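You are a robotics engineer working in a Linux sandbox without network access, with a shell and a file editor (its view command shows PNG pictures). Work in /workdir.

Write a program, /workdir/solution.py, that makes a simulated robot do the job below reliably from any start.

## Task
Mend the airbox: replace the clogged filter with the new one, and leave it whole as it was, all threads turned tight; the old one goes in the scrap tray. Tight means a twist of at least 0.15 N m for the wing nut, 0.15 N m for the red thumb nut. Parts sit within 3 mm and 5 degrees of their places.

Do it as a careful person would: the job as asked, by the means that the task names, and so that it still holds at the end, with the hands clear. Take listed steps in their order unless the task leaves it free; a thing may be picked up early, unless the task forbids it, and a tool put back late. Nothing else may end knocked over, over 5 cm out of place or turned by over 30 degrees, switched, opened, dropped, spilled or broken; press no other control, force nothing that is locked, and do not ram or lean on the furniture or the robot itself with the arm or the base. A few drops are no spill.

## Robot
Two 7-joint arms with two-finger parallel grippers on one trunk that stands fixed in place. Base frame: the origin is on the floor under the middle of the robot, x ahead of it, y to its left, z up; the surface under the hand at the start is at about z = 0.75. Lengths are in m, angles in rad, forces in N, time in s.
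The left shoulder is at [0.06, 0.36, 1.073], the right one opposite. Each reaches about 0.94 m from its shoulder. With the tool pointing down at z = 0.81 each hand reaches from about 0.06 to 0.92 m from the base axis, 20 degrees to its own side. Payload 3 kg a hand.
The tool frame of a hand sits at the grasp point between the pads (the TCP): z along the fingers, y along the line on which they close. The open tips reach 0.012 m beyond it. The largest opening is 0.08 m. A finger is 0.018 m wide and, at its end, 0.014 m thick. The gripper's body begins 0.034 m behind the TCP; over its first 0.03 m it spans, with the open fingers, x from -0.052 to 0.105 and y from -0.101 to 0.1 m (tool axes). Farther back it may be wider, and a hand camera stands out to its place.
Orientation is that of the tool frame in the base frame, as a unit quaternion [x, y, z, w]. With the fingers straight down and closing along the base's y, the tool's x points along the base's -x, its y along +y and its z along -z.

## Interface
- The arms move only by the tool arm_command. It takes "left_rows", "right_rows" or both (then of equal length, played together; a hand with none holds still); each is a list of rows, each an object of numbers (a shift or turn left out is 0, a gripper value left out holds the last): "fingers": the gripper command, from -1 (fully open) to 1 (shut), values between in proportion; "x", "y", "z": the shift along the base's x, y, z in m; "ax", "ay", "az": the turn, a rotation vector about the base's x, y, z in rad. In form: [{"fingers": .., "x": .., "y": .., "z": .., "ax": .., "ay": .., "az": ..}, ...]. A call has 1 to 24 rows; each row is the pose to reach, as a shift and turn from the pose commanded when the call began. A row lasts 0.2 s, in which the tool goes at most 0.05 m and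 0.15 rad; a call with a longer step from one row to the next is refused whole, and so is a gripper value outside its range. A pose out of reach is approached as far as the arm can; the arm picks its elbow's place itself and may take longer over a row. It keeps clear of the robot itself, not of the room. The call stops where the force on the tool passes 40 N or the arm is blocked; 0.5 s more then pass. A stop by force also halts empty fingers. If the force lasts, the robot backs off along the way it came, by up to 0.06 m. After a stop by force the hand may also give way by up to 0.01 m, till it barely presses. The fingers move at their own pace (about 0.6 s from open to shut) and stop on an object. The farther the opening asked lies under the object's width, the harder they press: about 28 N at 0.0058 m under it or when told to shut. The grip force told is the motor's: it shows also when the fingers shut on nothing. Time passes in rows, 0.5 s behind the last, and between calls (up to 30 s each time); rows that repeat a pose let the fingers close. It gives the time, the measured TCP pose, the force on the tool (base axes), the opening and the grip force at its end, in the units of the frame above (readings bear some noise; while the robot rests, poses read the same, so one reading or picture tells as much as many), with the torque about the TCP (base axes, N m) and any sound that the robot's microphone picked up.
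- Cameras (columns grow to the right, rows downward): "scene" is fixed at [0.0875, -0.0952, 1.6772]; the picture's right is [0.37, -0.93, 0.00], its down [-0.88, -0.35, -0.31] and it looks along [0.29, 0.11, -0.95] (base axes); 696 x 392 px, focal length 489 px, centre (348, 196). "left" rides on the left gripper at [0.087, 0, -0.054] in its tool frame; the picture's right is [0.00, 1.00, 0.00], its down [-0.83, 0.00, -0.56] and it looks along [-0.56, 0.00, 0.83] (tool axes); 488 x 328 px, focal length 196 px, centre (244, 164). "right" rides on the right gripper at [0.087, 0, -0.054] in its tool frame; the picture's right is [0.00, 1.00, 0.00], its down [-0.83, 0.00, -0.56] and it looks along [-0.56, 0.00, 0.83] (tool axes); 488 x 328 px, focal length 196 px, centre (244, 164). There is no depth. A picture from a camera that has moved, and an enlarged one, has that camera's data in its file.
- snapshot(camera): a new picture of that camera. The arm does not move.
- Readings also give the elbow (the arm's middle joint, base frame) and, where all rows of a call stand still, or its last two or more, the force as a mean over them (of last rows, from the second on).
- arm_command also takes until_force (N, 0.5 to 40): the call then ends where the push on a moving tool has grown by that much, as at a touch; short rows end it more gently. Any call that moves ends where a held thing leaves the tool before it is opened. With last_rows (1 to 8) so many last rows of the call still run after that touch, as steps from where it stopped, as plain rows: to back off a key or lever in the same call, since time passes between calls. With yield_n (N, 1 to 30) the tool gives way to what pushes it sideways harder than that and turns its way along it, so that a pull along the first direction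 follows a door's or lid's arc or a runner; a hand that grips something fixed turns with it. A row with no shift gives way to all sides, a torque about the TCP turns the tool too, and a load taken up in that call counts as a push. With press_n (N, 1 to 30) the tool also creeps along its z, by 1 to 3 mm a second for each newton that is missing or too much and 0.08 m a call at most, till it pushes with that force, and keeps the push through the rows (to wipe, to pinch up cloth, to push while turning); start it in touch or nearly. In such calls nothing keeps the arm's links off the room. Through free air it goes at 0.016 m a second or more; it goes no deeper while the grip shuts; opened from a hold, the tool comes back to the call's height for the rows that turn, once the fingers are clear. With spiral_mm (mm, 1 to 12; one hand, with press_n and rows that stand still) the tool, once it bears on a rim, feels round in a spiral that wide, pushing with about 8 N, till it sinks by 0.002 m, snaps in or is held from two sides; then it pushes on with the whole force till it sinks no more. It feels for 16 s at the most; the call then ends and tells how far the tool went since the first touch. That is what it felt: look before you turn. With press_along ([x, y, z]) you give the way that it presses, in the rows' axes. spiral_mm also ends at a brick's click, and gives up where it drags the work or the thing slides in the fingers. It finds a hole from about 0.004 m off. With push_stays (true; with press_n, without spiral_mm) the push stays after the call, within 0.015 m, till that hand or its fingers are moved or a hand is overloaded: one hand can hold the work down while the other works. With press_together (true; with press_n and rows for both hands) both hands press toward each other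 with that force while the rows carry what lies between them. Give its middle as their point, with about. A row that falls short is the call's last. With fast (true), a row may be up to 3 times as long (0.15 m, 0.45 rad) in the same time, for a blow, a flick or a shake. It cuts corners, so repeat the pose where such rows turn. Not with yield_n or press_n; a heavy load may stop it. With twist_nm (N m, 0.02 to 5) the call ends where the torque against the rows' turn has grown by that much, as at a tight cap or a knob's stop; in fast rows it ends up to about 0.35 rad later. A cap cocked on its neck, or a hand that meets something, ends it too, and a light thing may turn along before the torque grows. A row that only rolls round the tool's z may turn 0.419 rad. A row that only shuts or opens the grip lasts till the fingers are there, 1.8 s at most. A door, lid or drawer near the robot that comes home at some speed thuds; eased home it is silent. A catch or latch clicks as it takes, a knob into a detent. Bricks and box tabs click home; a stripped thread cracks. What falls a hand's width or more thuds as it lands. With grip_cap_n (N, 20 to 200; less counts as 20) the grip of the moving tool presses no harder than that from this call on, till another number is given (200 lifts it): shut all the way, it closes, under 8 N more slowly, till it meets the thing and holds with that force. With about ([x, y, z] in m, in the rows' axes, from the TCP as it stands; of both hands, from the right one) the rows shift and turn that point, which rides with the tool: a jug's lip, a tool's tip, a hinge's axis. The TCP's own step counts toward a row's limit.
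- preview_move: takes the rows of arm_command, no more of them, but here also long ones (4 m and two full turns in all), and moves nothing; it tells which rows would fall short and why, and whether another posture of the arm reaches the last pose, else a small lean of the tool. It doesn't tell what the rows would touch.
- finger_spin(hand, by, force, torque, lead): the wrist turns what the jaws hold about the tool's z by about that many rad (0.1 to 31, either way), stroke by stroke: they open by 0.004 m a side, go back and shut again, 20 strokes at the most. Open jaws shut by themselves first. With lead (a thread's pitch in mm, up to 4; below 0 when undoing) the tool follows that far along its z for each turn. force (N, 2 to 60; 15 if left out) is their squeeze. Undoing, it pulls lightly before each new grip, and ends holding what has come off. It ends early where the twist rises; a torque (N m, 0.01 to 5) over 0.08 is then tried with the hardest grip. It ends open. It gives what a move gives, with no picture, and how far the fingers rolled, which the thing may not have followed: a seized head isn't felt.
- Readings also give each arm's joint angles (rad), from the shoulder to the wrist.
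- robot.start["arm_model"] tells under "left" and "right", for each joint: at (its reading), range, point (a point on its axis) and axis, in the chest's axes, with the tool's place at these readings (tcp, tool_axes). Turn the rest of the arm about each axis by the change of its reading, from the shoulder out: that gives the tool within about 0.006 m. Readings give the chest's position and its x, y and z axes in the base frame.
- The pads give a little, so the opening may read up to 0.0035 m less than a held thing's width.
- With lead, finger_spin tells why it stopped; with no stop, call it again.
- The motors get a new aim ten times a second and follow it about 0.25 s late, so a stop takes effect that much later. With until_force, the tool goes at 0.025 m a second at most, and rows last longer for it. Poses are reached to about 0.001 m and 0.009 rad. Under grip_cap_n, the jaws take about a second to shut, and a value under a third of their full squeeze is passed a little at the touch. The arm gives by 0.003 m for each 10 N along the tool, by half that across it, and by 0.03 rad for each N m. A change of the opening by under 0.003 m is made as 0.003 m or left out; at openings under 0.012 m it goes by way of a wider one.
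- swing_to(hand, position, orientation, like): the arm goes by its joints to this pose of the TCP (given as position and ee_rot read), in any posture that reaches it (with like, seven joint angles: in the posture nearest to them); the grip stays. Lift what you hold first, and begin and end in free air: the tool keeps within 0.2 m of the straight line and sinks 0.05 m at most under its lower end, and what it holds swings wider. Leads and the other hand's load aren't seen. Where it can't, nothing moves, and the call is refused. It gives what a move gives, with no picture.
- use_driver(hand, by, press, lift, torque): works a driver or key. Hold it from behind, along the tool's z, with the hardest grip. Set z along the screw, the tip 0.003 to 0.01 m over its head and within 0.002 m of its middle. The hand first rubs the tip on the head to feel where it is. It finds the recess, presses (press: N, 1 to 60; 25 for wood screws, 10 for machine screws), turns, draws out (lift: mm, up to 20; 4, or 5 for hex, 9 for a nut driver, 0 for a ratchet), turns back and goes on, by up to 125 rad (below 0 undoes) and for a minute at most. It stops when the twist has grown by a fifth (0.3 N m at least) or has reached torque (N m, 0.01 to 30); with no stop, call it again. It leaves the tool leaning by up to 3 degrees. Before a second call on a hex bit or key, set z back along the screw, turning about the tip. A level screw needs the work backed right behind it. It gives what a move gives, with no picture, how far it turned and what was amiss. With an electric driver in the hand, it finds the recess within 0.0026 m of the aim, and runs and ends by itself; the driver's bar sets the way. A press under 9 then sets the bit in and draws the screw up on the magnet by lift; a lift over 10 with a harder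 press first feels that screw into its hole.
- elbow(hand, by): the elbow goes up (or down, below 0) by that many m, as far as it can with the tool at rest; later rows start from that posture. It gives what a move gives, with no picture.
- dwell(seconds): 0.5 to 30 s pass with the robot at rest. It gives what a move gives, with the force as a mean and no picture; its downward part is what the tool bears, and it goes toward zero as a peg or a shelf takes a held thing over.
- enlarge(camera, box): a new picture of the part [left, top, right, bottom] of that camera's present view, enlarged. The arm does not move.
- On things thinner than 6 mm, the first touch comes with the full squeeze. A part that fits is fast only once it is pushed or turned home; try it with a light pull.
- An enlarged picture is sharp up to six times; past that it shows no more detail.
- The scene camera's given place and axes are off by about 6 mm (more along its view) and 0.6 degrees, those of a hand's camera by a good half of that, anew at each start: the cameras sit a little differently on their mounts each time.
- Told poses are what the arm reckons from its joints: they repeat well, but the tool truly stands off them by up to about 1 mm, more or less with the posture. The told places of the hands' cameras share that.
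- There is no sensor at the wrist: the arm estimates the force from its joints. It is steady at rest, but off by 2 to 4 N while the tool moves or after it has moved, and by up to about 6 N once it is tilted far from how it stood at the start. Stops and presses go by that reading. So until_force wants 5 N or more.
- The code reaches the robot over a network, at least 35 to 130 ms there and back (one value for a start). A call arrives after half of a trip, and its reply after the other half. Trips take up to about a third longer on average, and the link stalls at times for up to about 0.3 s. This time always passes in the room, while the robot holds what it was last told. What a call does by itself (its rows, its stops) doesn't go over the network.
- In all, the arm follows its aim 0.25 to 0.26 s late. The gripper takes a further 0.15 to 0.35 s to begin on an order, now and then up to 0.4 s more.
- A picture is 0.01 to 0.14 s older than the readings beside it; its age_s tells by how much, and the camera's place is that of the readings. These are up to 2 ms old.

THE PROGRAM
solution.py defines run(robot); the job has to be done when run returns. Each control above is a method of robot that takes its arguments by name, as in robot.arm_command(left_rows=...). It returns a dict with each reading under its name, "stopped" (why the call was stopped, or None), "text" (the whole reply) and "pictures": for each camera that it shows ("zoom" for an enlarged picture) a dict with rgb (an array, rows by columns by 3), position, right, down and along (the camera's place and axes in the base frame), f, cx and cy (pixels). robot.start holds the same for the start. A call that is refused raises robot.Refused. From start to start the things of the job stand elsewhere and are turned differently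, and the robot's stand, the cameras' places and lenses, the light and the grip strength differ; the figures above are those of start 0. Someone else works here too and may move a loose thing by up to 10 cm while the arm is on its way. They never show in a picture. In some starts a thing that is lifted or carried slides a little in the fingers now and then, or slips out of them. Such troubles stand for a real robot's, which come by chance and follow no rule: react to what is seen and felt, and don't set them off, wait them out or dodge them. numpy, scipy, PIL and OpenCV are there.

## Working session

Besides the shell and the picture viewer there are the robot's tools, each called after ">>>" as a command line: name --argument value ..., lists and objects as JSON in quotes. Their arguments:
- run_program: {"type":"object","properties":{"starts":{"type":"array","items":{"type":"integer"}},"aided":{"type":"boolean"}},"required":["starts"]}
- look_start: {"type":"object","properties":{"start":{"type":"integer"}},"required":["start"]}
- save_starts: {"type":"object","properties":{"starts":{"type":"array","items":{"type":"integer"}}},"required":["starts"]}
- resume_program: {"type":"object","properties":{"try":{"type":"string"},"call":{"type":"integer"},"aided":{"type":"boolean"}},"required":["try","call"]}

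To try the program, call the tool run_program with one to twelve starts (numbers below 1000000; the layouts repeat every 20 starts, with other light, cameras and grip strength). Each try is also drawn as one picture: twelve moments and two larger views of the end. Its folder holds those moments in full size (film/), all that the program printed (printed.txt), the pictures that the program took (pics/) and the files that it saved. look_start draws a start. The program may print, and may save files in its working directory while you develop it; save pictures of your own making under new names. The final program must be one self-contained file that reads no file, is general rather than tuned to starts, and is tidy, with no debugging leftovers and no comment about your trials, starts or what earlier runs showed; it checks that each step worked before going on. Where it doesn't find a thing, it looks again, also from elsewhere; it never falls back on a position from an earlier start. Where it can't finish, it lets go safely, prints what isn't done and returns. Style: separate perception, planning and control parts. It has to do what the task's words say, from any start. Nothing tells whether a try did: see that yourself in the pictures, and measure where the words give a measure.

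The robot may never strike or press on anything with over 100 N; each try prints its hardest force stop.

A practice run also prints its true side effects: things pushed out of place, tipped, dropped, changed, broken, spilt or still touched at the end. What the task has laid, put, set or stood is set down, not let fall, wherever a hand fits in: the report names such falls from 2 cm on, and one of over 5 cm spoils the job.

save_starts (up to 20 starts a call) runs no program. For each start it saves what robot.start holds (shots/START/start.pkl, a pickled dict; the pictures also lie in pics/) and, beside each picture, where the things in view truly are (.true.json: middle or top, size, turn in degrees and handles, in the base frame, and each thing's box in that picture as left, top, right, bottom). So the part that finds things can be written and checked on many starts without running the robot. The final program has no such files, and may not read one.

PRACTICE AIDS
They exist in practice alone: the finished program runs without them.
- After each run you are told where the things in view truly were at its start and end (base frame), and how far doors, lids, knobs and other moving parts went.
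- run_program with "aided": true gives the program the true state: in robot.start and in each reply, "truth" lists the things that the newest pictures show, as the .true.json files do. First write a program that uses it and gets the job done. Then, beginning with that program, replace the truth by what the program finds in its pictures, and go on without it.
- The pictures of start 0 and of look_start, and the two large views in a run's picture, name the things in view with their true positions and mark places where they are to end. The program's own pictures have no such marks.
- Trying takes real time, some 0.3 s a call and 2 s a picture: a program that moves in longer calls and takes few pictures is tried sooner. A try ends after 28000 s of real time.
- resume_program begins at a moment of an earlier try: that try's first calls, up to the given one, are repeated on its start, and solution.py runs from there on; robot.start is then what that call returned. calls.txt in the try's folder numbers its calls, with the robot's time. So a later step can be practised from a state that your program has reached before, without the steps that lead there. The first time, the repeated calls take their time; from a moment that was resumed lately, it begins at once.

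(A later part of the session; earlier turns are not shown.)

>>> run_program --starts '[183,184,185,186,187,188,189,190,191,192,193,194]'

```text
start 183: the program ran to its end; ended at 1233 s after 750 calls; force stops 0; side effects: none; picture: runs/076_start183/film.png
truly, at the start (base frame, m): air filter housing middle [0.369, 0.045, 0.795], turned -92.0 degrees; new filter middle [0.424, -0.173, 0.779], turned 11.0 degrees; housing cover middle [0.355, 0.046, 0.836], turned -92.0 degrees; red thumb nut middle [0.358, 0.126, 0.833], turned -92.0 degrees; red thumb nut middle [0.352, -0.034, 0.833], turned -92.0 degrees; scrap tray top [0.381, 0.297, 0.754], turned -100.0 degrees; airbox leaflet middle [0.6, 0.126, 0.883], turned -83.0 degrees; scrap tray middle [0.381, 0.297, 0.765], turned -100.0 degrees
truly, at the end (base frame, m): air filter housing middle [0.37, 0.047, 0.795], turned -91.0 degrees; housing cover middle [0.356, 0.048, 0.836], turned -91.0 degrees; red thumb nut middle [0.356, 0.128, 0.833], turned 133.0 degrees; red thumb nut middle [0.355, -0.032, 0.833], turned 119.0 degrees; clogged filter middle [0.378, 0.296, 0.783], turned -90.0 degrees
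Looking for the new filter.
The wing nut bears 0.30 N m.
The right thumb nut bears 0.25 N m.
The left thumb nut bears 0.28 N m.
The airbox is mended.

start 184: the program ran to its end; ended at 1220 s after 744 calls; force stops 0; side effects: none; picture: runs/076_start184/film.png
truly, at the start (base frame, m): air filter housing middle [0.531, 0.0, 0.795], turned -102.0 degrees; new filter middle [0.561, -0.269, 0.779], turned 127.0 degrees; housing cover middle [0.517, 0.003, 0.836], turned -102.0 degrees; red thumb nut middle [0.534, 0.081, 0.833], turned -102.0 degrees; red thumb nut middle [0.5, -0.075, 0.833], turned -102.0 degrees; scrap tray top [0.535, 0.226, 0.754], turned -123.0 degrees; scrap tray middle [0.535, 0.226, 0.765], turned -123.0 degrees; airbox leaflet middle [0.816, -0.068, 0.883], turned -85.0 degrees
truly, at the end (base frame, m): air filter housing middle [0.531, -0.003, 0.795], turned -103.0 degrees; housing cover middle [0.517, 0.0, 0.836], turned -103.0 degrees; red thumb nut middle [0.535, 0.078, 0.833], turned 105.0 degrees; red thumb nut middle [0.499, -0.078, 0.833], turned 107.0 degrees; clogged filter middle [0.533, 0.226, 0.783], turned -90.0 degrees; scrap tray top [0.535, 0.226, 0.754], turned -123.0 degrees
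The end plate has slipped out of the fingers.
Looking for the end plate.
The wing nut bears 0.28 N m.
The right thumb nut bears 0.29 N m.
The left thumb nut bears 0.25 N m.
The airbox is mended.

start 185: the program ran to its end; ended at 1158 s after 737 calls; force stops 0; side effects: none; picture: runs/076_start185/film.png
truly, at the start (base frame, m): air filter housing middle [0.486, -0.03, 0.795], turned -93.0 degrees; new filter middle [0.572, -0.237, 0.779], turned -133.0 degrees; housing cover middle [0.472, -0.029, 0.836], turned -93.0 degrees; red thumb nut middle [0.476, 0.05, 0.833], turned -93.0 degrees; red thumb nut middle [0.468, -0.109, 0.833], turned -93.0 degrees; scrap tray top [0.502, 0.164, 0.754], turned -84.0 degrees; airbox leaflet middle [0.701, 0.099, 0.883], turned -93.0 degrees; scrap tray middle [0.502, 0.164, 0.765], turned -84.0 degrees
truly, at the end (base frame, m): air filter housing middle [0.48, -0.029, 0.795], turned -101.0 degrees; housing cover middle [0.466, -0.027, 0.836], turned -101.0 degrees; red thumb nut middle [0.481, 0.052, 0.833], turned 87.0 degrees; red thumb nut middle [0.451, -0.105, 0.833], turned -165.0 degrees; clogged filter middle [0.503, 0.164, 0.783], turned -90.0 degrees; scrap tray top [0.502, 0.164, 0.754], turned -84.0 degrees
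The wing nut bears 0.30 N m.
Looking for the right thumb nut.
The right thumb nut bears 0.42 N m.
The left thumb nut bears 0.31 N m.
The airbox is mended.

start 186: the program ran to its end; ended at 1188 s after 728 calls; force stops 0; side effects: none; picture: runs/076_start186/film.png
truly, at the start (base frame, m): air filter housing middle [0.358, -0.081, 0.795], turned -100.0 degrees; new filter middle [0.355, -0.277, 0.779], turned -106.0 degrees; housing cover middle [0.344, -0.079, 0.836], turned -100.0 degrees; red thumb nut middle [0.359, 0.0, 0.833], turned -100.0 degrees; red thumb nut middle [0.33, -0.157, 0.833], turned -100.0 degrees; airbox leaflet middle [0.607, -0.136, 0.883], turned -93.0 degrees; scrap tray middle [0.391, 0.166, 0.765], turned -86.0 degrees
truly, at the end (base frame, m): air filter housing middle [0.362, -0.083, 0.795], turned -103.0 degrees; housing cover middle [0.348, -0.079, 0.836], turned -103.0 degrees; red thumb nut middle [0.367, -0.002, 0.833], turned 108.0 degrees; red thumb nut middle [0.33, -0.157, 0.833], turned -104.0 degrees; clogged filter middle [0.392, 0.166, 0.783], turned -90.0 degrees; scrap tray top [0.391, 0.166, 0.754], turned -86.0 degrees
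The wing nut bears 0.28 N m.
The right thumb nut bears 0.27 N m.
The left thumb nut bears 0.27 N m.
The airbox is mended.

start 187: the program ran to its end; ended at 1170 s after 711 calls; force stops 0; side effects: none; picture: runs/076_start187/film.png
truly, at the start (base frame, m): air filter housing middle [0.445, -0.007, 0.795], turned -70.0 degrees; new filter middle [0.383, -0.252, 0.779], turned 170.0 degrees; housing cover middle [0.431, -0.012, 0.836], turned -70.0 degrees; red thumb nut middle [0.405, 0.064, 0.833], turned -70.0 degrees; red thumb nut middle [0.458, -0.087, 0.833], turned -70.0 degrees; scrap tray top [0.474, 0.258, 0.754], turned -92.0 degrees; airbox leaflet middle [0.689, 0.117, 0.883], turned -92.0 degrees; scrap tray middle [0.474, 0.258, 0.765], turned -92.0 degrees
truly, at the end (base frame, m): air filter housing middle [0.444, -0.004, 0.795], turned -71.0 degrees; housing cover middle [0.431, -0.008, 0.836], turned -70.0 degrees; red thumb nut middle [0.404, 0.067, 0.833], turned -135.0 degrees; red thumb nut middle [0.457, -0.084, 0.833], turned 130.0 degrees; clogged filter middle [0.474, 0.258, 0.783], turned -90.0 degrees; scrap tray top [0.474, 0.258, 0.754], turned -92.0 degrees
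The right thumb nut has slipped out of the fingers.
Looking for the right thumb nut.
The wing nut bears 0.29 N m.
The right thumb nut bears 0.22 N m.
The left thumb nut bears 0.27 N m.
The airbox is mended.

start 188: the program ran to its end; ended at 1170 s after 723 calls; force stops 0; side effects: none; picture: runs/076_start188/film.png
truly, at the start (base frame, m): air filter housing middle [0.501, -0.119, 0.795], turned -100.0 degrees; new filter middle [0.567, -0.348, 0.779], turned -44.0 degrees; housing cover middle [0.487, -0.116, 0.836], turned -100.0 degrees; red thumb nut middle [0.501, -0.038, 0.833], turned -100.0 degrees; red thumb nut middle [0.474, -0.195, 0.833], turned -100.0 degrees; scrap tray top [0.48, 0.136, 0.754], turned -76.0 degrees; scrap tray middle [0.48, 0.136, 0.765], turned -76.0 degrees; airbox leaflet middle [0.781, -0.191, 0.883], turned -87.0 degrees
truly, at the end (base frame, m): air filter housing middle [0.502, -0.123, 0.795], turned -100.0 degrees; housing cover middle [0.488, -0.12, 0.836], turned -101.0 degrees; red thumb nut middle [0.502, -0.041, 0.833], turned 48.0 degrees; red thumb nut middle [0.474, -0.199, 0.833], turned -157.0 degrees; clogged filter middle [0.481, 0.136, 0.783], turned -90.0 degrees; scrap tray top [0.48, 0.136, 0.754], turned -76.0 degrees
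The wing nut bears 0.29 N m.
The right thumb nut bears 0.30 N m.
The left thumb nut bears 0.26 N m.
The airbox is mended.

start 189: the program ran to its end; ended at 1141 s after 712 calls; force stops 0; side effects: none; picture: runs/076_start189/film.png
truly, at the start (base frame, m): air filter housing middle [0.394, -0.027, 0.795], turned -104.0 degrees; new filter middle [0.366, -0.311, 0.779], turned 11.0 degrees; housing cover middle [0.38, -0.024, 0.836], turned -104.0 degrees; red thumb nut middle [0.399, 0.054, 0.833], turned -104.0 degrees; red thumb nut middle [0.361, -0.102, 0.833], turned -104.0 degrees; scrap tray top [0.364, 0.261, 0.754], turned -86.0 degrees; scrap tray middle [0.364, 0.261, 0.765], turned -86.0 degrees; airbox leaflet middle [0.667, -0.066, 0.883], turned -102.0 degrees
truly, at the end (base frame, m): air filter housing middle [0.396, -0.031, 0.795], turned -103.0 degrees; housing cover middle [0.382, -0.028, 0.836], turned -103.0 degrees; red thumb nut middle [0.401, 0.05, 0.833], turned 103.0 degrees; red thumb nut middle [0.364, -0.106, 0.833], turned 93.0 degrees; clogged filter middle [0.365, 0.261, 0.783], turned -90.0 degrees; scrap tray top [0.364, 0.261, 0.754], turned -86.0 degrees
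The wing nut bears 0.31 N m.
The right thumb nut bears 0.32 N m.
The left thumb nut bears 0.35 N m.
The airbox is mended.

start 190: the program ran to its end; ended at 1139 s after 735 calls; force stops 0; side effects: none; picture: runs/076_start190/film.png
truly, at the start (base frame, m): air filter housing middle [0.374, -0.01, 0.795], turned -98.0 degrees; new filter middle [0.393, -0.202, 0.779], turned 155.0 degrees; housing cover middle [0.36, -0.009, 0.836], turned -98.0 degrees; red thumb nut middle [0.371, 0.071, 0.833], turned -98.0 degrees; red thumb nut middle [0.35, -0.088, 0.833], turned -98.0 degrees; scrap tray top [0.43, 0.308, 0.754], turned -99.0 degrees; airbox leaflet middle [0.616, -0.027, 0.883], turned -91.0 degrees; scrap tray middle [0.43, 0.308, 0.765], turned -99.0 degrees
truly, at the end (base frame, m): air filter housing middle [0.374, -0.014, 0.795], turned -99.0 degrees; new filter middle [0.36, -0.012, 0.783], turned -140.0 degrees; housing cover middle [0.36, -0.011, 0.836], turned -99.0 degrees; red thumb nut middle [0.371, 0.067, 0.833], turned 107.0 degrees; red thumb nut middle [0.348, -0.091, 0.833], turned -25.0 degrees; clogged filter middle [0.429, 0.308, 0.783], turned -90.0 degrees; scrap tray top [0.43, 0.308, 0.754], turned -99.0 degrees
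The wing nut bears 0.29 N m.
The right thumb nut bears 0.23 N m.
The left thumb nut bears 0.19 N m.
The airbox is mended.

start 191: the program ran to its end; ended at 1141 s after 712 calls; force stops 0; side effects: none; picture: runs/076_start191/film.png
truly, at the start (base frame, m): air filter housing middle [0.482, 0.051, 0.795], turned -90.0 degrees; new filter middle [0.549, -0.203, 0.779], turned -144.0 degrees; housing cover middle [0.468, 0.051, 0.836], turned -90.0 degrees; red thumb nut middle [0.467, 0.131, 0.833], turned -90.0 degrees; red thumb nut middle [0.468, -0.029, 0.833], turned -90.0 degrees; scrap tray top [0.447, 0.279, 0.754], turned -106.0 degrees; scrap tray middle [0.447, 0.279, 0.765], turned -106.0 degrees; airbox leaflet middle [0.775, 0.01, 0.883], turned -102.0 degrees
truly, at the end (base frame, m): air filter housing middle [0.485, 0.051, 0.795], turned -93.0 degrees; new filter middle [0.471, 0.051, 0.783], turned -147.0 degrees; housing cover middle [0.471, 0.051, 0.836], turned -93.0 degrees; red thumb nut middle [0.475, 0.131, 0.833], turned 175.0 degrees; red thumb nut middle [0.467, -0.028, 0.833], turned 108.0 degrees; clogged filter middle [0.448, 0.281, 0.783], turned -90.0 degrees; scrap tray top [0.447, 0.279, 0.754], turned -106.0 degrees
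The wing nut bears 0.30 N m.
The right thumb nut bears 0.37 N m.
The left thumb nut bears 0.30 N m.
The airbox is mended.

start 192: the program ran to its end; ended at 1173 s after 744 calls; force stops 0; side effects: none; picture: runs/076_start192/film.png
truly, at the start (base frame, m): air filter housing middle [0.5, -0.082, 0.795], turned -124.0 degrees; new filter middle [0.504, -0.382, 0.779], turned 117.0 degrees; housing cover middle [0.488, -0.074, 0.836], turned -124.0 degrees; red thumb nut middle [0.533, -0.008, 0.833], turned -124.0 degrees; red thumb nut middle [0.443, -0.14, 0.833], turned -124.0 degrees; scrap tray top [0.497, 0.166, 0.754], turned -121.0 degrees; scrap tray middle [0.497, 0.166, 0.765], turned -121.0 degrees; airbox leaflet middle [0.769, 0.023, 0.883], turned -90.0 degrees
truly, at the end (base frame, m): air filter housing middle [0.498, -0.083, 0.795], turned -124.0 degrees; housing cover middle [0.486, -0.076, 0.836], turned -124.0 degrees; red thumb nut middle [0.531, -0.009, 0.833], turned -102.0 degrees; red thumb nut middle [0.441, -0.141, 0.833], turned 78.0 degrees; clogged filter middle [0.496, 0.165, 0.783], turned -90.0 degrees; scrap tray top [0.497, 0.166, 0.754], turned -121.0 degrees
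Looking for the new filter.
The wing nut bears 0.29 N m.
The right thumb nut bears 0.39 N m.
The left thumb nut bears 0.31 N m.
The airbox is mended.

start 193: the program ran to its end; ended at 1236 s after 720 calls; force stops 0; side effects: none; picture: runs/076_start193/film.png
truly, at the start (base frame, m): air filter housing middle [0.515, -0.159, 0.795], turned -91.0 degrees; new filter middle [0.565, -0.421, 0.779], turned 129.0 degrees; housing cover middle [0.501, -0.159, 0.836], turned -91.0 degrees; red thumb nut middle [0.502, -0.079, 0.833], turned -91.0 degrees; red thumb nut middle [0.5, -0.239, 0.833], turned -91.0 degrees; scrap tray top [0.482, 0.077, 0.754], turned -84.0 degrees; scrap tray middle [0.482, 0.077, 0.765], turned -84.0 degrees; airbox leaflet middle [0.797, -0.189, 0.883], turned -88.0 degrees
truly, at the end (base frame, m): air filter housing middle [0.514, -0.165, 0.795], turned -91.0 degrees; housing cover middle [0.5, -0.165, 0.836], turned -91.0 degrees; red thumb nut middle [0.502, -0.084, 0.833], turned -159.0 degrees; red thumb nut middle [0.498, -0.244, 0.833], turned 115.0 degrees; clogged filter middle [0.482, 0.077, 0.783], turned -90.0 degrees
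The wing nut bears 0.30 N m.
The right thumb nut bears 0.24 N m.
The left thumb nut bears 0.35 N m.
The airbox is mended.

start 194: the program ran to its end; ended at 1138 s after 704 calls; force stops 0; side effects: none; picture: runs/076_start194/film.png
truly, at the start (base frame, m): air filter housing middle [0.45, -0.116, 0.795], turned -76.0 degrees; new filter middle [0.361, -0.352, 0.779], turned 61.0 degrees; housing cover middle [0.436, -0.12, 0.836], turned -76.0 degrees; red thumb nut middle [0.417, -0.042, 0.833], turned -76.0 degrees; red thumb nut middle [0.456, -0.197, 0.833], turned -76.0 degrees; scrap tray top [0.408, 0.143, 0.754], turned -101.0 degrees; airbox leaflet middle [0.695, -0.077, 0.883], turned -87.0 degrees; scrap tray middle [0.408, 0.143, 0.765], turned -101.0 degrees
truly, at the end (base frame, m): air filter housing middle [0.446, -0.113, 0.795], turned -77.0 degrees; housing cover middle [0.433, -0.116, 0.836], turned -77.0 degrees; red thumb nut middle [0.415, -0.038, 0.833], turned -20.0 degrees; red thumb nut middle [0.45, -0.194, 0.833], turned 129.0 degrees; clogged filter middle [0.406, 0.143, 0.783], turned -90.0 degrees; scrap tray top [0.408, 0.143, 0.754], turned -101.0 degrees
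The wing nut bears 0.30 N m.
The right thumb nut bears 0.24 N m.
The left thumb nut bears 0.28 N m.
The airbox is mended.
```

```bash
cd /workdir && cp solution.py /tmp/solution_076.py && rm -rf /tmp/src_076 && cp -r src /tmp/src_076 && python3 dev/inner.py 076 && cat dev/inner.py
```

```text
import glob, json, sys, re, numpy as np, cv2
from PIL import Image, ImageDraw
tiles = []
for d in [d for a in sys.argv[1:] for d in sorted(glob.glob(f'runs/{a}_start*'), key=lambda s: int(s.split('start')[1]))]:
    fs = sorted(glob.glob(d + '/pics/*_zoom.png'), key=lambda f: int(re.search(r'(\d+)_zoom', f)[1]))
    best = None
    for f in fs:
        im = np.array(Image.open(f).convert('RGB'))
        r, g, b = np.log(cv2.GaussianBlur(im.astype(np.float32), (0, 0), 1) + 6).transpose(2, 0, 1)
        j = json.load(open(f[:-3] + 'json'))
        brass = ((g - b) - (r - g) > 0.28)[100:230, 150:340].mean(); red = ((r - g) - 0.4 * np.maximum(g - b, 0) > 0.32).mean()
        if brass > 0.08 and red < 0.003 and j['position'][2] < 0.96: best = f
    n = int(re.search(r'(\d+)_zoom', best)[1])
    wide = [f for f in glob.glob(d + '/pics/*_right.png') if n - 12 <= int(re.search(r'(\d+)_right', f)[1]) < n]
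    wide = max(wide, key=lambda f: json.load(open(f[:-3] + 'json'))['position'][2])
    t = Image.new('RGB', (430, 200)); t.paste(Image.open(wide).convert('RGB').crop((154, 0, 334, 200)), (0, 0)); t.paste(Image.open(best).convert('RGB').crop((39, 0, 449, 328)).resize((250, 200)), (180, 0))
    ImageDraw.Draw(t).text((3, 3), d.split('start')[1] + f' #{n}', fill=(255, 255, 0)); tiles.append(t)
S = Image.new('RGB', (430 * 3, 200 * ((len(tiles) + 2) // 3)))
for k, t in enumerate(tiles): S.paste(t, (430 * (k % 3), 200 * (k // 3)))
S.save('/tmp/inner.png')
```

View /tmp/inner.png

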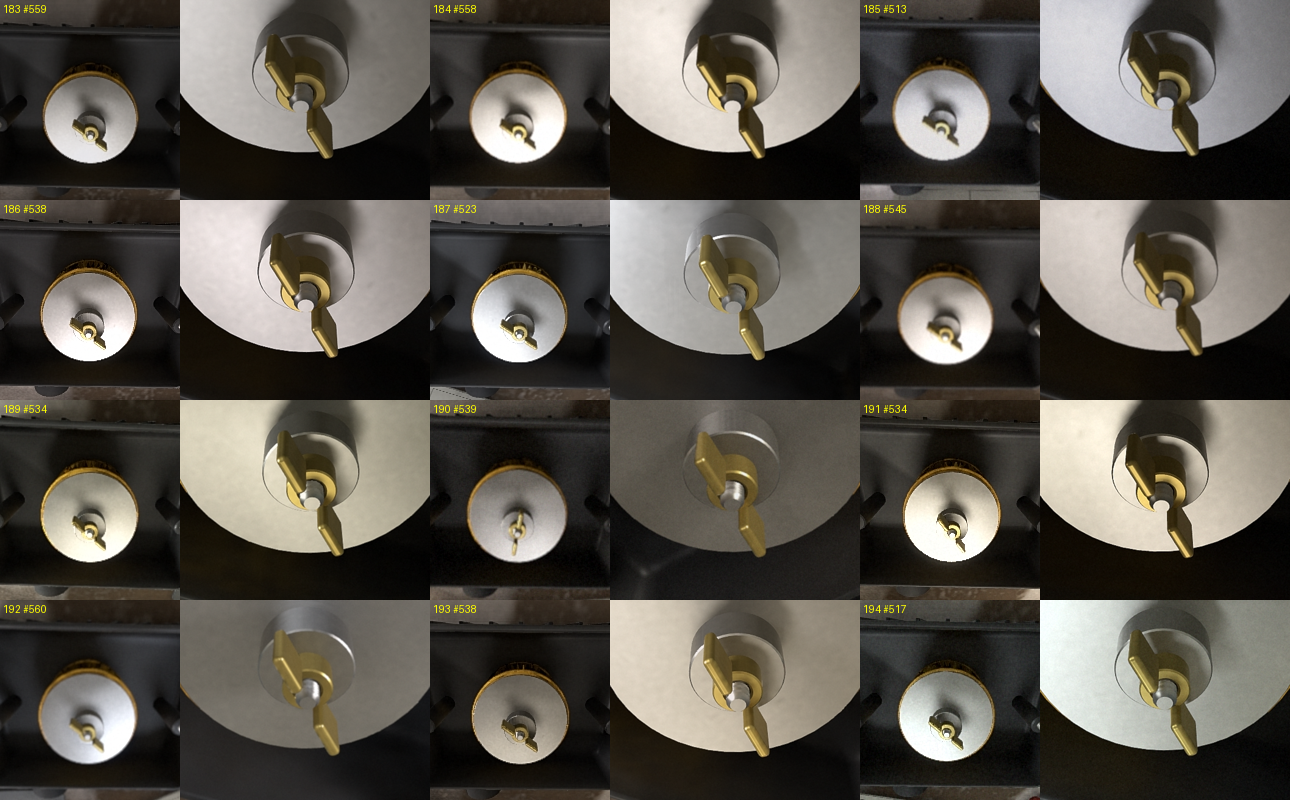

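```bash
cd /workdir && sed -n 1,400p src/4_planning.py
```

```text
# ----------------------------------------------------------------------------
# Planning. A place of the hand is (x, y, z, yaw, pitch).
# ----------------------------------------------------------------------------

SHOULDER = np.array([0.06, -0.36])  # the right one
MIRROR = {"right": np.ones(5), "left": np.array([1, -1, 1, -1, 1])}  # takes that arm's places to the right arm's, and back
WRIST = 0.207  # behind the TCP
REACH = (0.275, 0.79)  # of the wrist from the shoulder, seen from above
CHEST = 0.225  # how far the wrist stays ahead of the trunk's middle, and from the other shoulder
EASY_REACH = (0.335, 0.75)
LAST_JOINT = (-3.45, 1.9)
LEANS = (-0.58, 0.88)  # the pitches at which the hand clears a flat top that its fingertips touch
CAMERA = np.array([0.087, 0, -0.054])  # in the tool frame
HOVER = 0.045
STEEP = 0.8  # the tilt beyond which a part can only stand on the bench or on the housing's floor
ON_SIDE = 1.59  # the tilt at which a nut that is let go stays squarely on its side, from where it is stood up most easily
OVERTURNING = 1.28  # the pitch at which the hand stands the plate on its rim to turn it over
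POURING = (0.5, -1.95)  # the pitches at which the hand takes the housing and empties it
GRIPS_TRIED = 16
OVER_ALL = 0.066  # the height that clears any loose thing on the bench
NEARBY = 0.22  # things that stood this near may since have been shifted into the way of the hand or its load
FULL_OPENING = 0.08
ROUND_WALL = 0.024  # the opening with which the fingers go over a wall or the plate's edge
RESTS = {"right": (0.45, -0.3, 1.24, 0, 0), "left": (0.32, 0.58, 1.15, 0, 0)}  # where a hand waits
# The motorbike's crash bar, from the bench's front left corner; heights are over the bench.
CRASH_BAR = np.array([(0.45, -0.71, 0.195), (0.38, -0.745, 0.196), (0.335, -0.81, 0.22), (0.26, -0.86, 0.26),
                      (0.195, -0.91, 0.32), (0.167, -0.90, 0.41), (0.175, -0.886, 0.48), (0.217, -0.877, 0.53),
                      (0.29, -0.87, 0.555), (0.49, -0.85, 0.55)])
WORK_AREA = (0.6, -1.0)  # how far back and to the right of that corner the hand may go


class Thing:
    """Something on the bench, and where it was last seen. The hand keeps clear of its bulk."""

    def __init__(self, name, model, bulk=None):
        self.name, self.model, self.bulk = name, model, bulk or model.solids
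        self.pose = None

    def distance(self, points, pose=None):
        local = (pose or self.pose).local(points)
        return np.min([solid.distance(local) for solid in self.bulk], axis=0)

    @property
    def middle(self):
        return self.pose.apply(self.model.middle)


class Part(Thing):
    """A piece of the airbox, and its seat. With the TCP grip_z over its underside, the jaws go from ready to width.

    Let go at a tilt beyond topples, it may fall over.
    """

    def __init__(self, name, model, seat, grip_z, ready, width, flat_sided=False, topples=1.35):
        super().__init__(name, model)
        self.seat, self.grip_z, self.ready, self.width = seat, grip_z, ready, width
        self.flat_sided, self.topples = flat_sided, topples

    @property
    def small(self):
        """Does it fit between the fingers however it lies?"""
        return 2 * self.model.radius < self.ready

    @property
    def spread(self):
        """Is it held from inside?"""
        return self.ready < self.width

    @property
    def widths(self):
        """The openings between which the fingers may stand on it."""
        return (self.width - 0.0035, self.width + 0.0035) if self.spread else (0.001, self.ready - 0.004)

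    def usual_hold(self):
        """Its pose in the tool frame when it is taken just right."""
        return Pose((0, 0, self.grip_z), DOWN)


class Slope:
    """The leaflet's leaning face, and all behind it."""

    @staticmethod
    def distance(q):
        ahead = -0.818 * (q[..., 0] + 0.094) + 0.575 * q[..., 2]
        return corner_distance(np.stack([ahead, np.abs(q[..., 1]) - 0.21, q[..., 2] - 0.265], -1))


class World:
    """All that is known about the bench: what stands where, what is in the box and what is in the hand."""

    def __init__(self):
        self.corner = None
        studs = [Cylinder(0.005, 0, top, (0, y))
                 for y, top in ((-STUD_Y, SIDE_STUD_TOP), (0, MIDDLE_STUD_TOP), (STUD_Y, SIDE_STUD_TOP))]
        spouts = [Box((0, -0.02 * side, 0.012), (0.098 * side, -0.066 * side, 0.058)) for side in (-1, 1)]
        self.housing = Thing("housing", housing_model(), [Box((-0.072, -0.105, 0), (0.072, 0.105, RIM)), *spouts, *studs])
        self.tray = Thing("scrap tray", tray_model())
        self.leaflet = Thing("leaflet", leaflet_model(), [Slope()])
        self.cover = Part("cover", cover_model(), (0, 0, RIM), 0.02, 0.074, 0.054)
        self.thumb_nuts = [Part(f"{side} thumb nut", thumb_nut_model(), (0, y, 0.074), 0.016, 0.036, 0.023, topples=0.48)
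                           for side, y in (("right", -STUD_Y), ("left", STUD_Y))]
        self.wing_nut = Part("wing nut", wing_nut_model(), (0, 0, 0.077), 0.0155, 0.046, 0.0333, flat_sided=True, topples=0.7)
        self.plate = Part("end plate", plate_model(), (0, 0, 0.062), 0.017, 0.044, 0.0253)
        self.old_filter = Part("clogged filter", filter_model(), (0, 0, 0.004), 0.059, 0.011, 0.021)
        self.new_filter = Part("new filter", filter_model("yellow"), (0, 0, 0.004), 0.059, 0.011, 0.021)
        self.nuts = [*self.thumb_nuts, self.wing_nut]
        self.parts = [*self.nuts, self.cover, self.plate, self.old_filter, self.new_filter]
        self.inside = []
        self.held = self.hold = None
        self.side = "right"

    @property
    def shoulder(self):
        """Of the arm that is at work."""
        return SHOULDER * MIRROR[self.side][:2]

    def from_waiting_hand(self, points):
        """The distance of the points from the other arm's hand and wrist."""
        x, y, z = np.moveaxis(points - RESTS["left" if self.side == "right" else "right"][:3], -1, 0)
        return corner_distance(np.stack([np.hypot(x, y) - 0.13, -0.025 - z], -1))

    @property
    def box(self):
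        """What tells the box's place: the cover while it is on, else the housing."""
        return self.cover if self.cover in self.inside else self.housing

    def obstacles(self, but=None):
        """(thing, pose) of all that stands somewhere."""
        return [(thing, thing.pose) for thing in [self.housing, self.tray, self.leaflet] + self.parts
                if thing.pose is not None and thing is not but]

    def loose_near(self, point, radius):
        """What stands upright outside the box and reaches to within the radius of the point, from left to right."""
        return sorted((thing for thing, pose in self.obstacles() if thing not in (self.housing, self.leaflet, *self.inside)
                       and pose.tilt < 0.05 and np.linalg.norm((pose.p - point)[:2]) < radius + thing.model.radius),
                      key=lambda thing: -thing.pose.p[1])

    def crash_bar(self):
        return self.corner.apply(np.vstack([np.linspace(a, b, 3) for a, b in zip(CRASH_BAR, CRASH_BAR[1:])]))

    def seat(self, part):
        return self.housing.pose * Pose(part.seat)

    def stud_tip(self, part):
        """The tip of the stud that the part goes onto; for the cover, the point between two of them."""
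        side = part is self.cover or part in self.thumb_nuts
        return np.r_[self.seat(part).p[:2], BENCH + (SIDE_STUD_TOP if side else MIDDLE_STUD_TOP)]

    def on_its_stud(self, part):
        slack = 0.022 if part.spread else 0.004
        tip = self.stud_tip(part)
        return part.pose.tilt < 0.2 and np.linalg.norm((part.pose.p - tip)[:2]) < slack and part.pose.p[2] < tip[2]

    def in_tray(self, part):
        return np.abs(self.tray.pose.local(part.pose.p)).max() < 0.025

    def over_box(self, point):
        return bool((np.abs(self.housing.pose.local(point)[:2]) < (0.07, 0.105)).all())

    def first_hit(self, eye, target, but):
        """The first point from the eye to the target that lies on a thing, and that thing; else the target and None."""
        points = np.linspace(eye, target, 150)
        touches = [(thing.distance(points, pose) < 0.002, thing) for thing, pose in self.obstacles(but)]
        k, thing = min(((touch.argmax(), thing) for touch, thing in touches if touch.any()),
                       key=lambda hit: hit[0], default=(-1, None))
        return points[k], thing

    def rests_in_line(self, eye, target, part):
        """Where on the line from the eye to the target, which is by the bench, the part's middle may have come to rest."""
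        (hit, blocker), lift = self.first_hit(eye, target, part), part.model.middle
        if blocker:
            return [] if blocker is self.leaflet else [hit + (eye - hit) * lift[2] / (eye - hit)[2]]
        foot, support = self.first_hit(eye - lift, target - lift, part)
        return [target, foot + lift] if support and foot[2] > BENCH + 0.01 else [target]

    def top_near(self, point, radius, but):
        """The height of the tallest thing within the radius of the upright through the point."""
        return max([BENCH] + [pose.apply(thing.model.hull)[:, 2].max() for thing, pose in self.obstacles(but)
                              if thing is not self.leaflet
                              and np.linalg.norm((pose.p - point)[:2]) < radius + thing.model.radius])

    def has_room_for(self, part, point):
        """Could the part's middle be at the point: on the bench, and in nothing but what it nests with?"""
        x, y, z = self.corner.local(point)
        nested = [self.housing] + self.inside * (part is self.cover)
        return -0.02 < x < WORK_AREA[0] and WORK_AREA[1] < y < 0.02 and z > -0.01 and all(
            thing.distance(point, pose) > 0 and np.linalg.norm(thing.middle - point) > 0.3 * thing.model.height
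            for thing, pose in self.obstacles(part) if thing not in nested)

    def could_lie(self, part, pose):
        """Has the part room at the pose, with no wall or stud of the housing going through it?"""
        tops = self.housing.model.edges[0]
        uprights = (tops[:, None] - np.arange(0.006, 0.066, 0.003)[:, None] * UP).reshape(-1, 3)
        uprights = pose.local(self.housing.pose.apply(uprights)) * (1.15, 1.15, 1)
        pierced = all(part.model.solids[0].contains(uprights + slack * UP, 0.0).any() for slack in (-0.003, 0, 0.003))
        seated = np.linalg.norm((pose.p - self.stud_tip(part))[:2]) < 0.006 and pose.tilt < 0.2
        borne = pose.tilt < STEEP or abs(part.model.lowest(pose) - BENCH - 0.002) < 0.008
        return (seated or part.small or borne and not pierced) and self.has_room_for(part, pose.apply(part.model.middle))

    def put_inside(self, part, pose=None):
        part.pose = pose or self.seat(part)
        self.inside.append(part)

    def update(self, thing, pose):
        """Note where a thing stands. The housing and the parts in it go together."""
        if thing is self.housing or thing is self.box:
            housing = Pose.level(*pose.p[:2], BENCH, self.housing.pose.yaw + wrap(pose.yaw - self.housing.pose.yaw, np.pi))
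            for part in self.inside:
                part.pose = housing * self.housing.pose.inverse() * part.pose
            self.housing.pose = housing
        if thing is not self.housing:
            thing.pose = pose

    def found(self, part, pose):
        """Note how a part lies that was lost, taking it to have turned as little as may be.

        It counts as inside if it is on its stud.
        """
        if abs(wrap(pose.yaw - part.pose.yaw)) > np.pi / 2:
            pose = pose * Pose.level(0, 0, 0, np.pi)
        self.inside, part.pose = [other for other in self.inside if other is not part], pose
        if self.on_its_stud(part):
            self.put_inside(part, Pose.level(*pose.p, pose.yaw))

    def take(self, part, hold):
        """The part is in the fingers from now on, at the pose hold in the tool frame."""
        self.held, self.hold, part.pose = part, hold, None
        if part in self.inside:
            self.inside.remove(part)


def hand_at(place):
    return hand_pose(place[:3], *place[3:])


def hand_axes(places):
    return Rotation.from_euler("ZY", places[..., 3:]).as_matrix() @ DOWN


def raised(places, height):
    return np.asarray(places, float) + (0, 0, height, 0, 0)


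def backed(places, distance):
    """The places moved back along the fingers."""
    return np.concatenate([places[..., :3] - distance * hand_axes(places)[..., 2], places[..., 3:]], -1)


def tip_depth(pitch):
    """How far the fingertips reach under the TCP."""
    return 0.012 * np.cos(pitch) + 0.009 * np.abs(np.sin(pitch))


def upright_pitch(hold):
    """The hand's pitch at which a part in that hold stands upright."""
    axis = DOWN @ hold.R[:, 2]
    return -np.arctan2(axis[0], axis[2])


def gripped(part, hold):
    """The hold once the fingers have centred the part and, unless it lay far askew, squared it to themselves."""
    if abs(hold.R[1, 2]) > 0.45:
        return hold.moved(hold.apply(part.model.middle) * (0, -1, 0))
    upright = turn((0, np.arctan2(-hold.R[0, 2], -hold.R[2, 2]), 0)) @ DOWN
    roll = Pose(R=upright.T @ hold.R).yaw if part.model.symmetry else 0.0
    axes = upright @ turn((roll - wrap(roll, np.pi / 2) * part.flat_sided) * UP)
    return Pose(hold.apply(part.grip_z * UP) * (1, 0, 1) - axes @ (part.grip_z * UP), axes)


def fit_for_stud(part, hold):
    """Does a hand that stands about upright and square hold the part as it has to go into the box?"""
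    twist = wrap((Pose(R=DOWN) * hold).yaw, np.pi) if part.model.symmetry else 0.0
    return abs(upright_pitch(hold)) < 0.26 and abs(twist) < 0.35


def hand_balls(opening, load=None, hold=None):
    """Balls (tool frame: x, y, z, radius) that fill the hand, the wrist and the points of a load."""
    balls = [(x, side * (opening / 2 + out), z, radius) for side in (-1, 1) for x in (-0.003, 0.003)
             for out, z, radius in ((0.007, 0.005, 0.0075), (0.01, -0.008, 0.01), (0.016, -0.022, 0.012))]
    across = (-0.1, -0.066, -0.033, 0, 0.033, 0.066, 0.1)
    balls += [(x, y, z, 0.0) for y in across
              for x, z in ((-0.033, -0.034), (0, -0.034), (0.033, -0.034), (-0.053, -0.048), (-0.053, -0.085), (0.04, -0.085))]
    balls += [(x, y, z, 0.0) for y in (-0.022, 0.022)
              for x, z in ((0.062, -0.039), (0.09, -0.044), (0.105, -0.058), (0.105, -0.085))]
    balls += [(0, 0, z, radius) for z, radius in ((-0.14, 0.085), (-0.2, 0.07), (-0.26, 0.075), (-0.33, 0.075))]
    if load is not None:
        low, high = load.model.hull.min(0), load.model.hull.max(0)
        xs, ys = (np.linspace(a, b, int((b - a) / 0.025) + 2) for a, b in zip(low[:2], high[:2]))
        points = np.array([(x, y, 0) for x in xs for y in ys])
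        points[:, :2] *= np.minimum(1, load.model.radius / (np.linalg.norm(points, axis=1) + 1e-9))[:, None]
        balls += [(*p, 0.0) for p in (hold or load.usual_hold()).apply(points)]
    return np.array(balls)


def within_reach(world, places):
    """Can the arm stand at each place without stretching out, folding up, flipping its wrist or rolling to a limit?"""
    places = places * MIRROR[world.side]
    wrists, fingers = backed(places, WRIST)[:, :2], hand_axes(places)[:, :2, 2]
    way = wrists - SHOULDER
    radius = np.linalg.norm(way, axis=1)
    outward = (fingers * way).sum(1) / radius
    leftward = (fingers[:, 1] * way[:, 0] - fingers[:, 0] * way[:, 1]) / radius
    bend = 0.15 + 1.3 * (radius - REACH[0]) - outward
    roll = np.arctan2(way[:, 1], way[:, 0]) - places[:, 3]
    rolls = np.array([roll, roll - np.arctan2(leftward, bend)])
    from_body = np.minimum(wrists[:, 0], np.linalg.norm(wrists - SHOULDER * (1, -1), axis=1))
    return ((radius > REACH[0]) & (radius < REACH[1]) & (bend > 0) & (from_body > CHEST)
            & (rolls.min(0) > LAST_JOINT[0]) & (rolls.max(0) < LAST_JOINT[1]))


def cramp(world, places):
    """How much nearer to the shoulder the wrist is at each place than the arm likes; a leaning hand needs more room."""
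    radius = np.linalg.norm(backed(places, WRIST)[:, :2] - world.shoulder, axis=1)
    return np.maximum(0.33 + 0.15 * np.abs(places[:, 4]) - radius, 0)


def strain(places):
    """How far each place lies outside the right hand's easy reach."""
    radius = np.linalg.norm(places[:, :2] - SHOULDER, axis=1)
    return np.abs(radius - np.clip(radius, *EASY_REACH))


def clearance(world, obstacles, balls, places):
    """The least gap between the hand at each place and anything that it must not touch; -1 out of reach."""
    gaps = np.full(len(places), -1.0)
    reached = within_reach(world, places) if len(places) else []
    if not np.any(reached):
        return gaps
    points = places[reached, None, :3] + balls[:, :3] @ hand_axes(places[reached]).transpose(0, 2, 1)
    body = balls[:, 2] < -0.03
    x, y, z = np.moveaxis(world.corner.local(points), -1, 0)
    near = np.min([np.where(body, 3 * z, 1.0), WORK_AREA[0] - x, y - WORK_AREA[1], world.from_waiting_hand(points)], axis=0)
    for thing, pose in obstacles:
        close = np.linalg.norm(places[reached, :2] - pose.p[:2], axis=1) < thing.model.radius + 0.22
        near[close] = np.minimum(near[close], thing.distance(points[close], pose))
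    near[:, body] = np.minimum(near[:, body], cKDTree(world.crash_bar()).query(points[:, body])[0] - 0.026)
    gaps[reached] = (near - balls[:, 3]).min(1)
    return gaps


def least_clearance(world, obstacles, balls, stages):
    """For each of several ways, the least clearance at its stages; stages[k] holds the k-th place of every way."""
    gaps = clearance(world, obstacles, balls, stages[0])
    for places in stages[1:]:
        free = gaps > 0
        gaps[free] = np.minimum(gaps[free], clearance(world, obstacles, balls, places[free]))
    return gaps


def along(corners):
    """Close-set places on the lines through the corners."""
    return np.vstack([np.linspace(a, b, int(max(np.linalg.norm((b - a)[:3]) / 0.012, np.abs(b - a)[3:].max() / 0.12)) + 2)
                      for a, b in zip(corners, corners[1:])])


def route(world, obstacles, balls, start, goal, margin=0.015):
    """Places from start to goal, as low as is safe: up, across and down. None if there is no way."""
    start, goal = np.array(start, float), np.array(goal, float)
    across = np.array([start[1] - goal[1], goal[0] - start[0], 0, 0, 0])
    across /= np.linalg.norm(across) + 1e-9
    heights = np.arange(max(start[2], goal[2]), max(start[2], goal[2], BENCH + 0.27) + 0.001, 0.012)
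    for end in (start, goal):
        gaps = clearance(world, obstacles, balls, np.array([np.r_[end[:2], z, end[3:]] for z in heights]).reshape(-1, 5))
        blocked = (gaps < 0) & (np.cumsum(gaps >= 0) > 0 if end is start else True)
        heights = heights[np.cumsum(blocked) == 0]
    leaning = abs(start[4]) + abs(goal[4]) > 0.15 or abs(start[3] - goal[3]) > 1
    options = [(z + 0.7 * abs(bend) + 0.03 * abs(turned - 0.5), z, bend, turned) for z in heights
               for bend in (0, -0.04, 0.04, -0.08, 0.08, -0.14, 0.14) for turned in ((0.5, 0, 1) if leaning else (0.5,))]
    best = (-np.inf, None)
    for _, z, bend, turned in sorted(options):
        middle = np.r_[((start + goal) / 2 + bend * across)[:3], (start + turned * (goal - start))[3:]]
        corners = [np.r_[c[:2], z, c[3:]] for c in ([start, goal] if bend == 0 and turned == 0.5 else [start, middle, goal])]
        gap = clearance(world, obstacles, balls, along(corners)[1:]).min()
        if gap >= margin:
            return corners + [goal]
        best = max(best, (gap - 0.001 * abs(bend) - 0.001 * z, corners + [goal]), key=lambda b: b[0])
    return best[1] if best[0] > 0.001 else None


def depth_among_things(balls, place):
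    """How far the hand at the place, or its load, reaches down to where a loose thing that was shifted may stand."""
    return max(BENCH + OVER_ALL - (hand_at(place).apply(balls[:, :3])[:, 2] - balls[:, 3]).min(), 0.0)


def free_air(world):
    """A high place before the box at which the upper arm leans well back."""
    way = world.housing.pose.p[:2] - world.shoulder
    return np.r_[world.shoulder + 0.39 * way / np.linalg.norm(way), BENCH + 0.24, 0, 0]


def grip_place(part, point, yaw, pitch):
    """The hand's place at the point, with the fingertips clear of what the part lies on."""
    return np.r_[point[:2], max(point[2], part.model.lowest(part.pose) + tip_depth(pitch) + 0.001), yaw, pitch]


def grip_yaws(part):
    """The yaws at which the fingers close square to the part's axis and suit its shape."""
    x, y, axis = part.pose.R.T
    if part.flat_sided:
        lines = [v for v in (y, x) if abs(v[2]) < 0.72]
```

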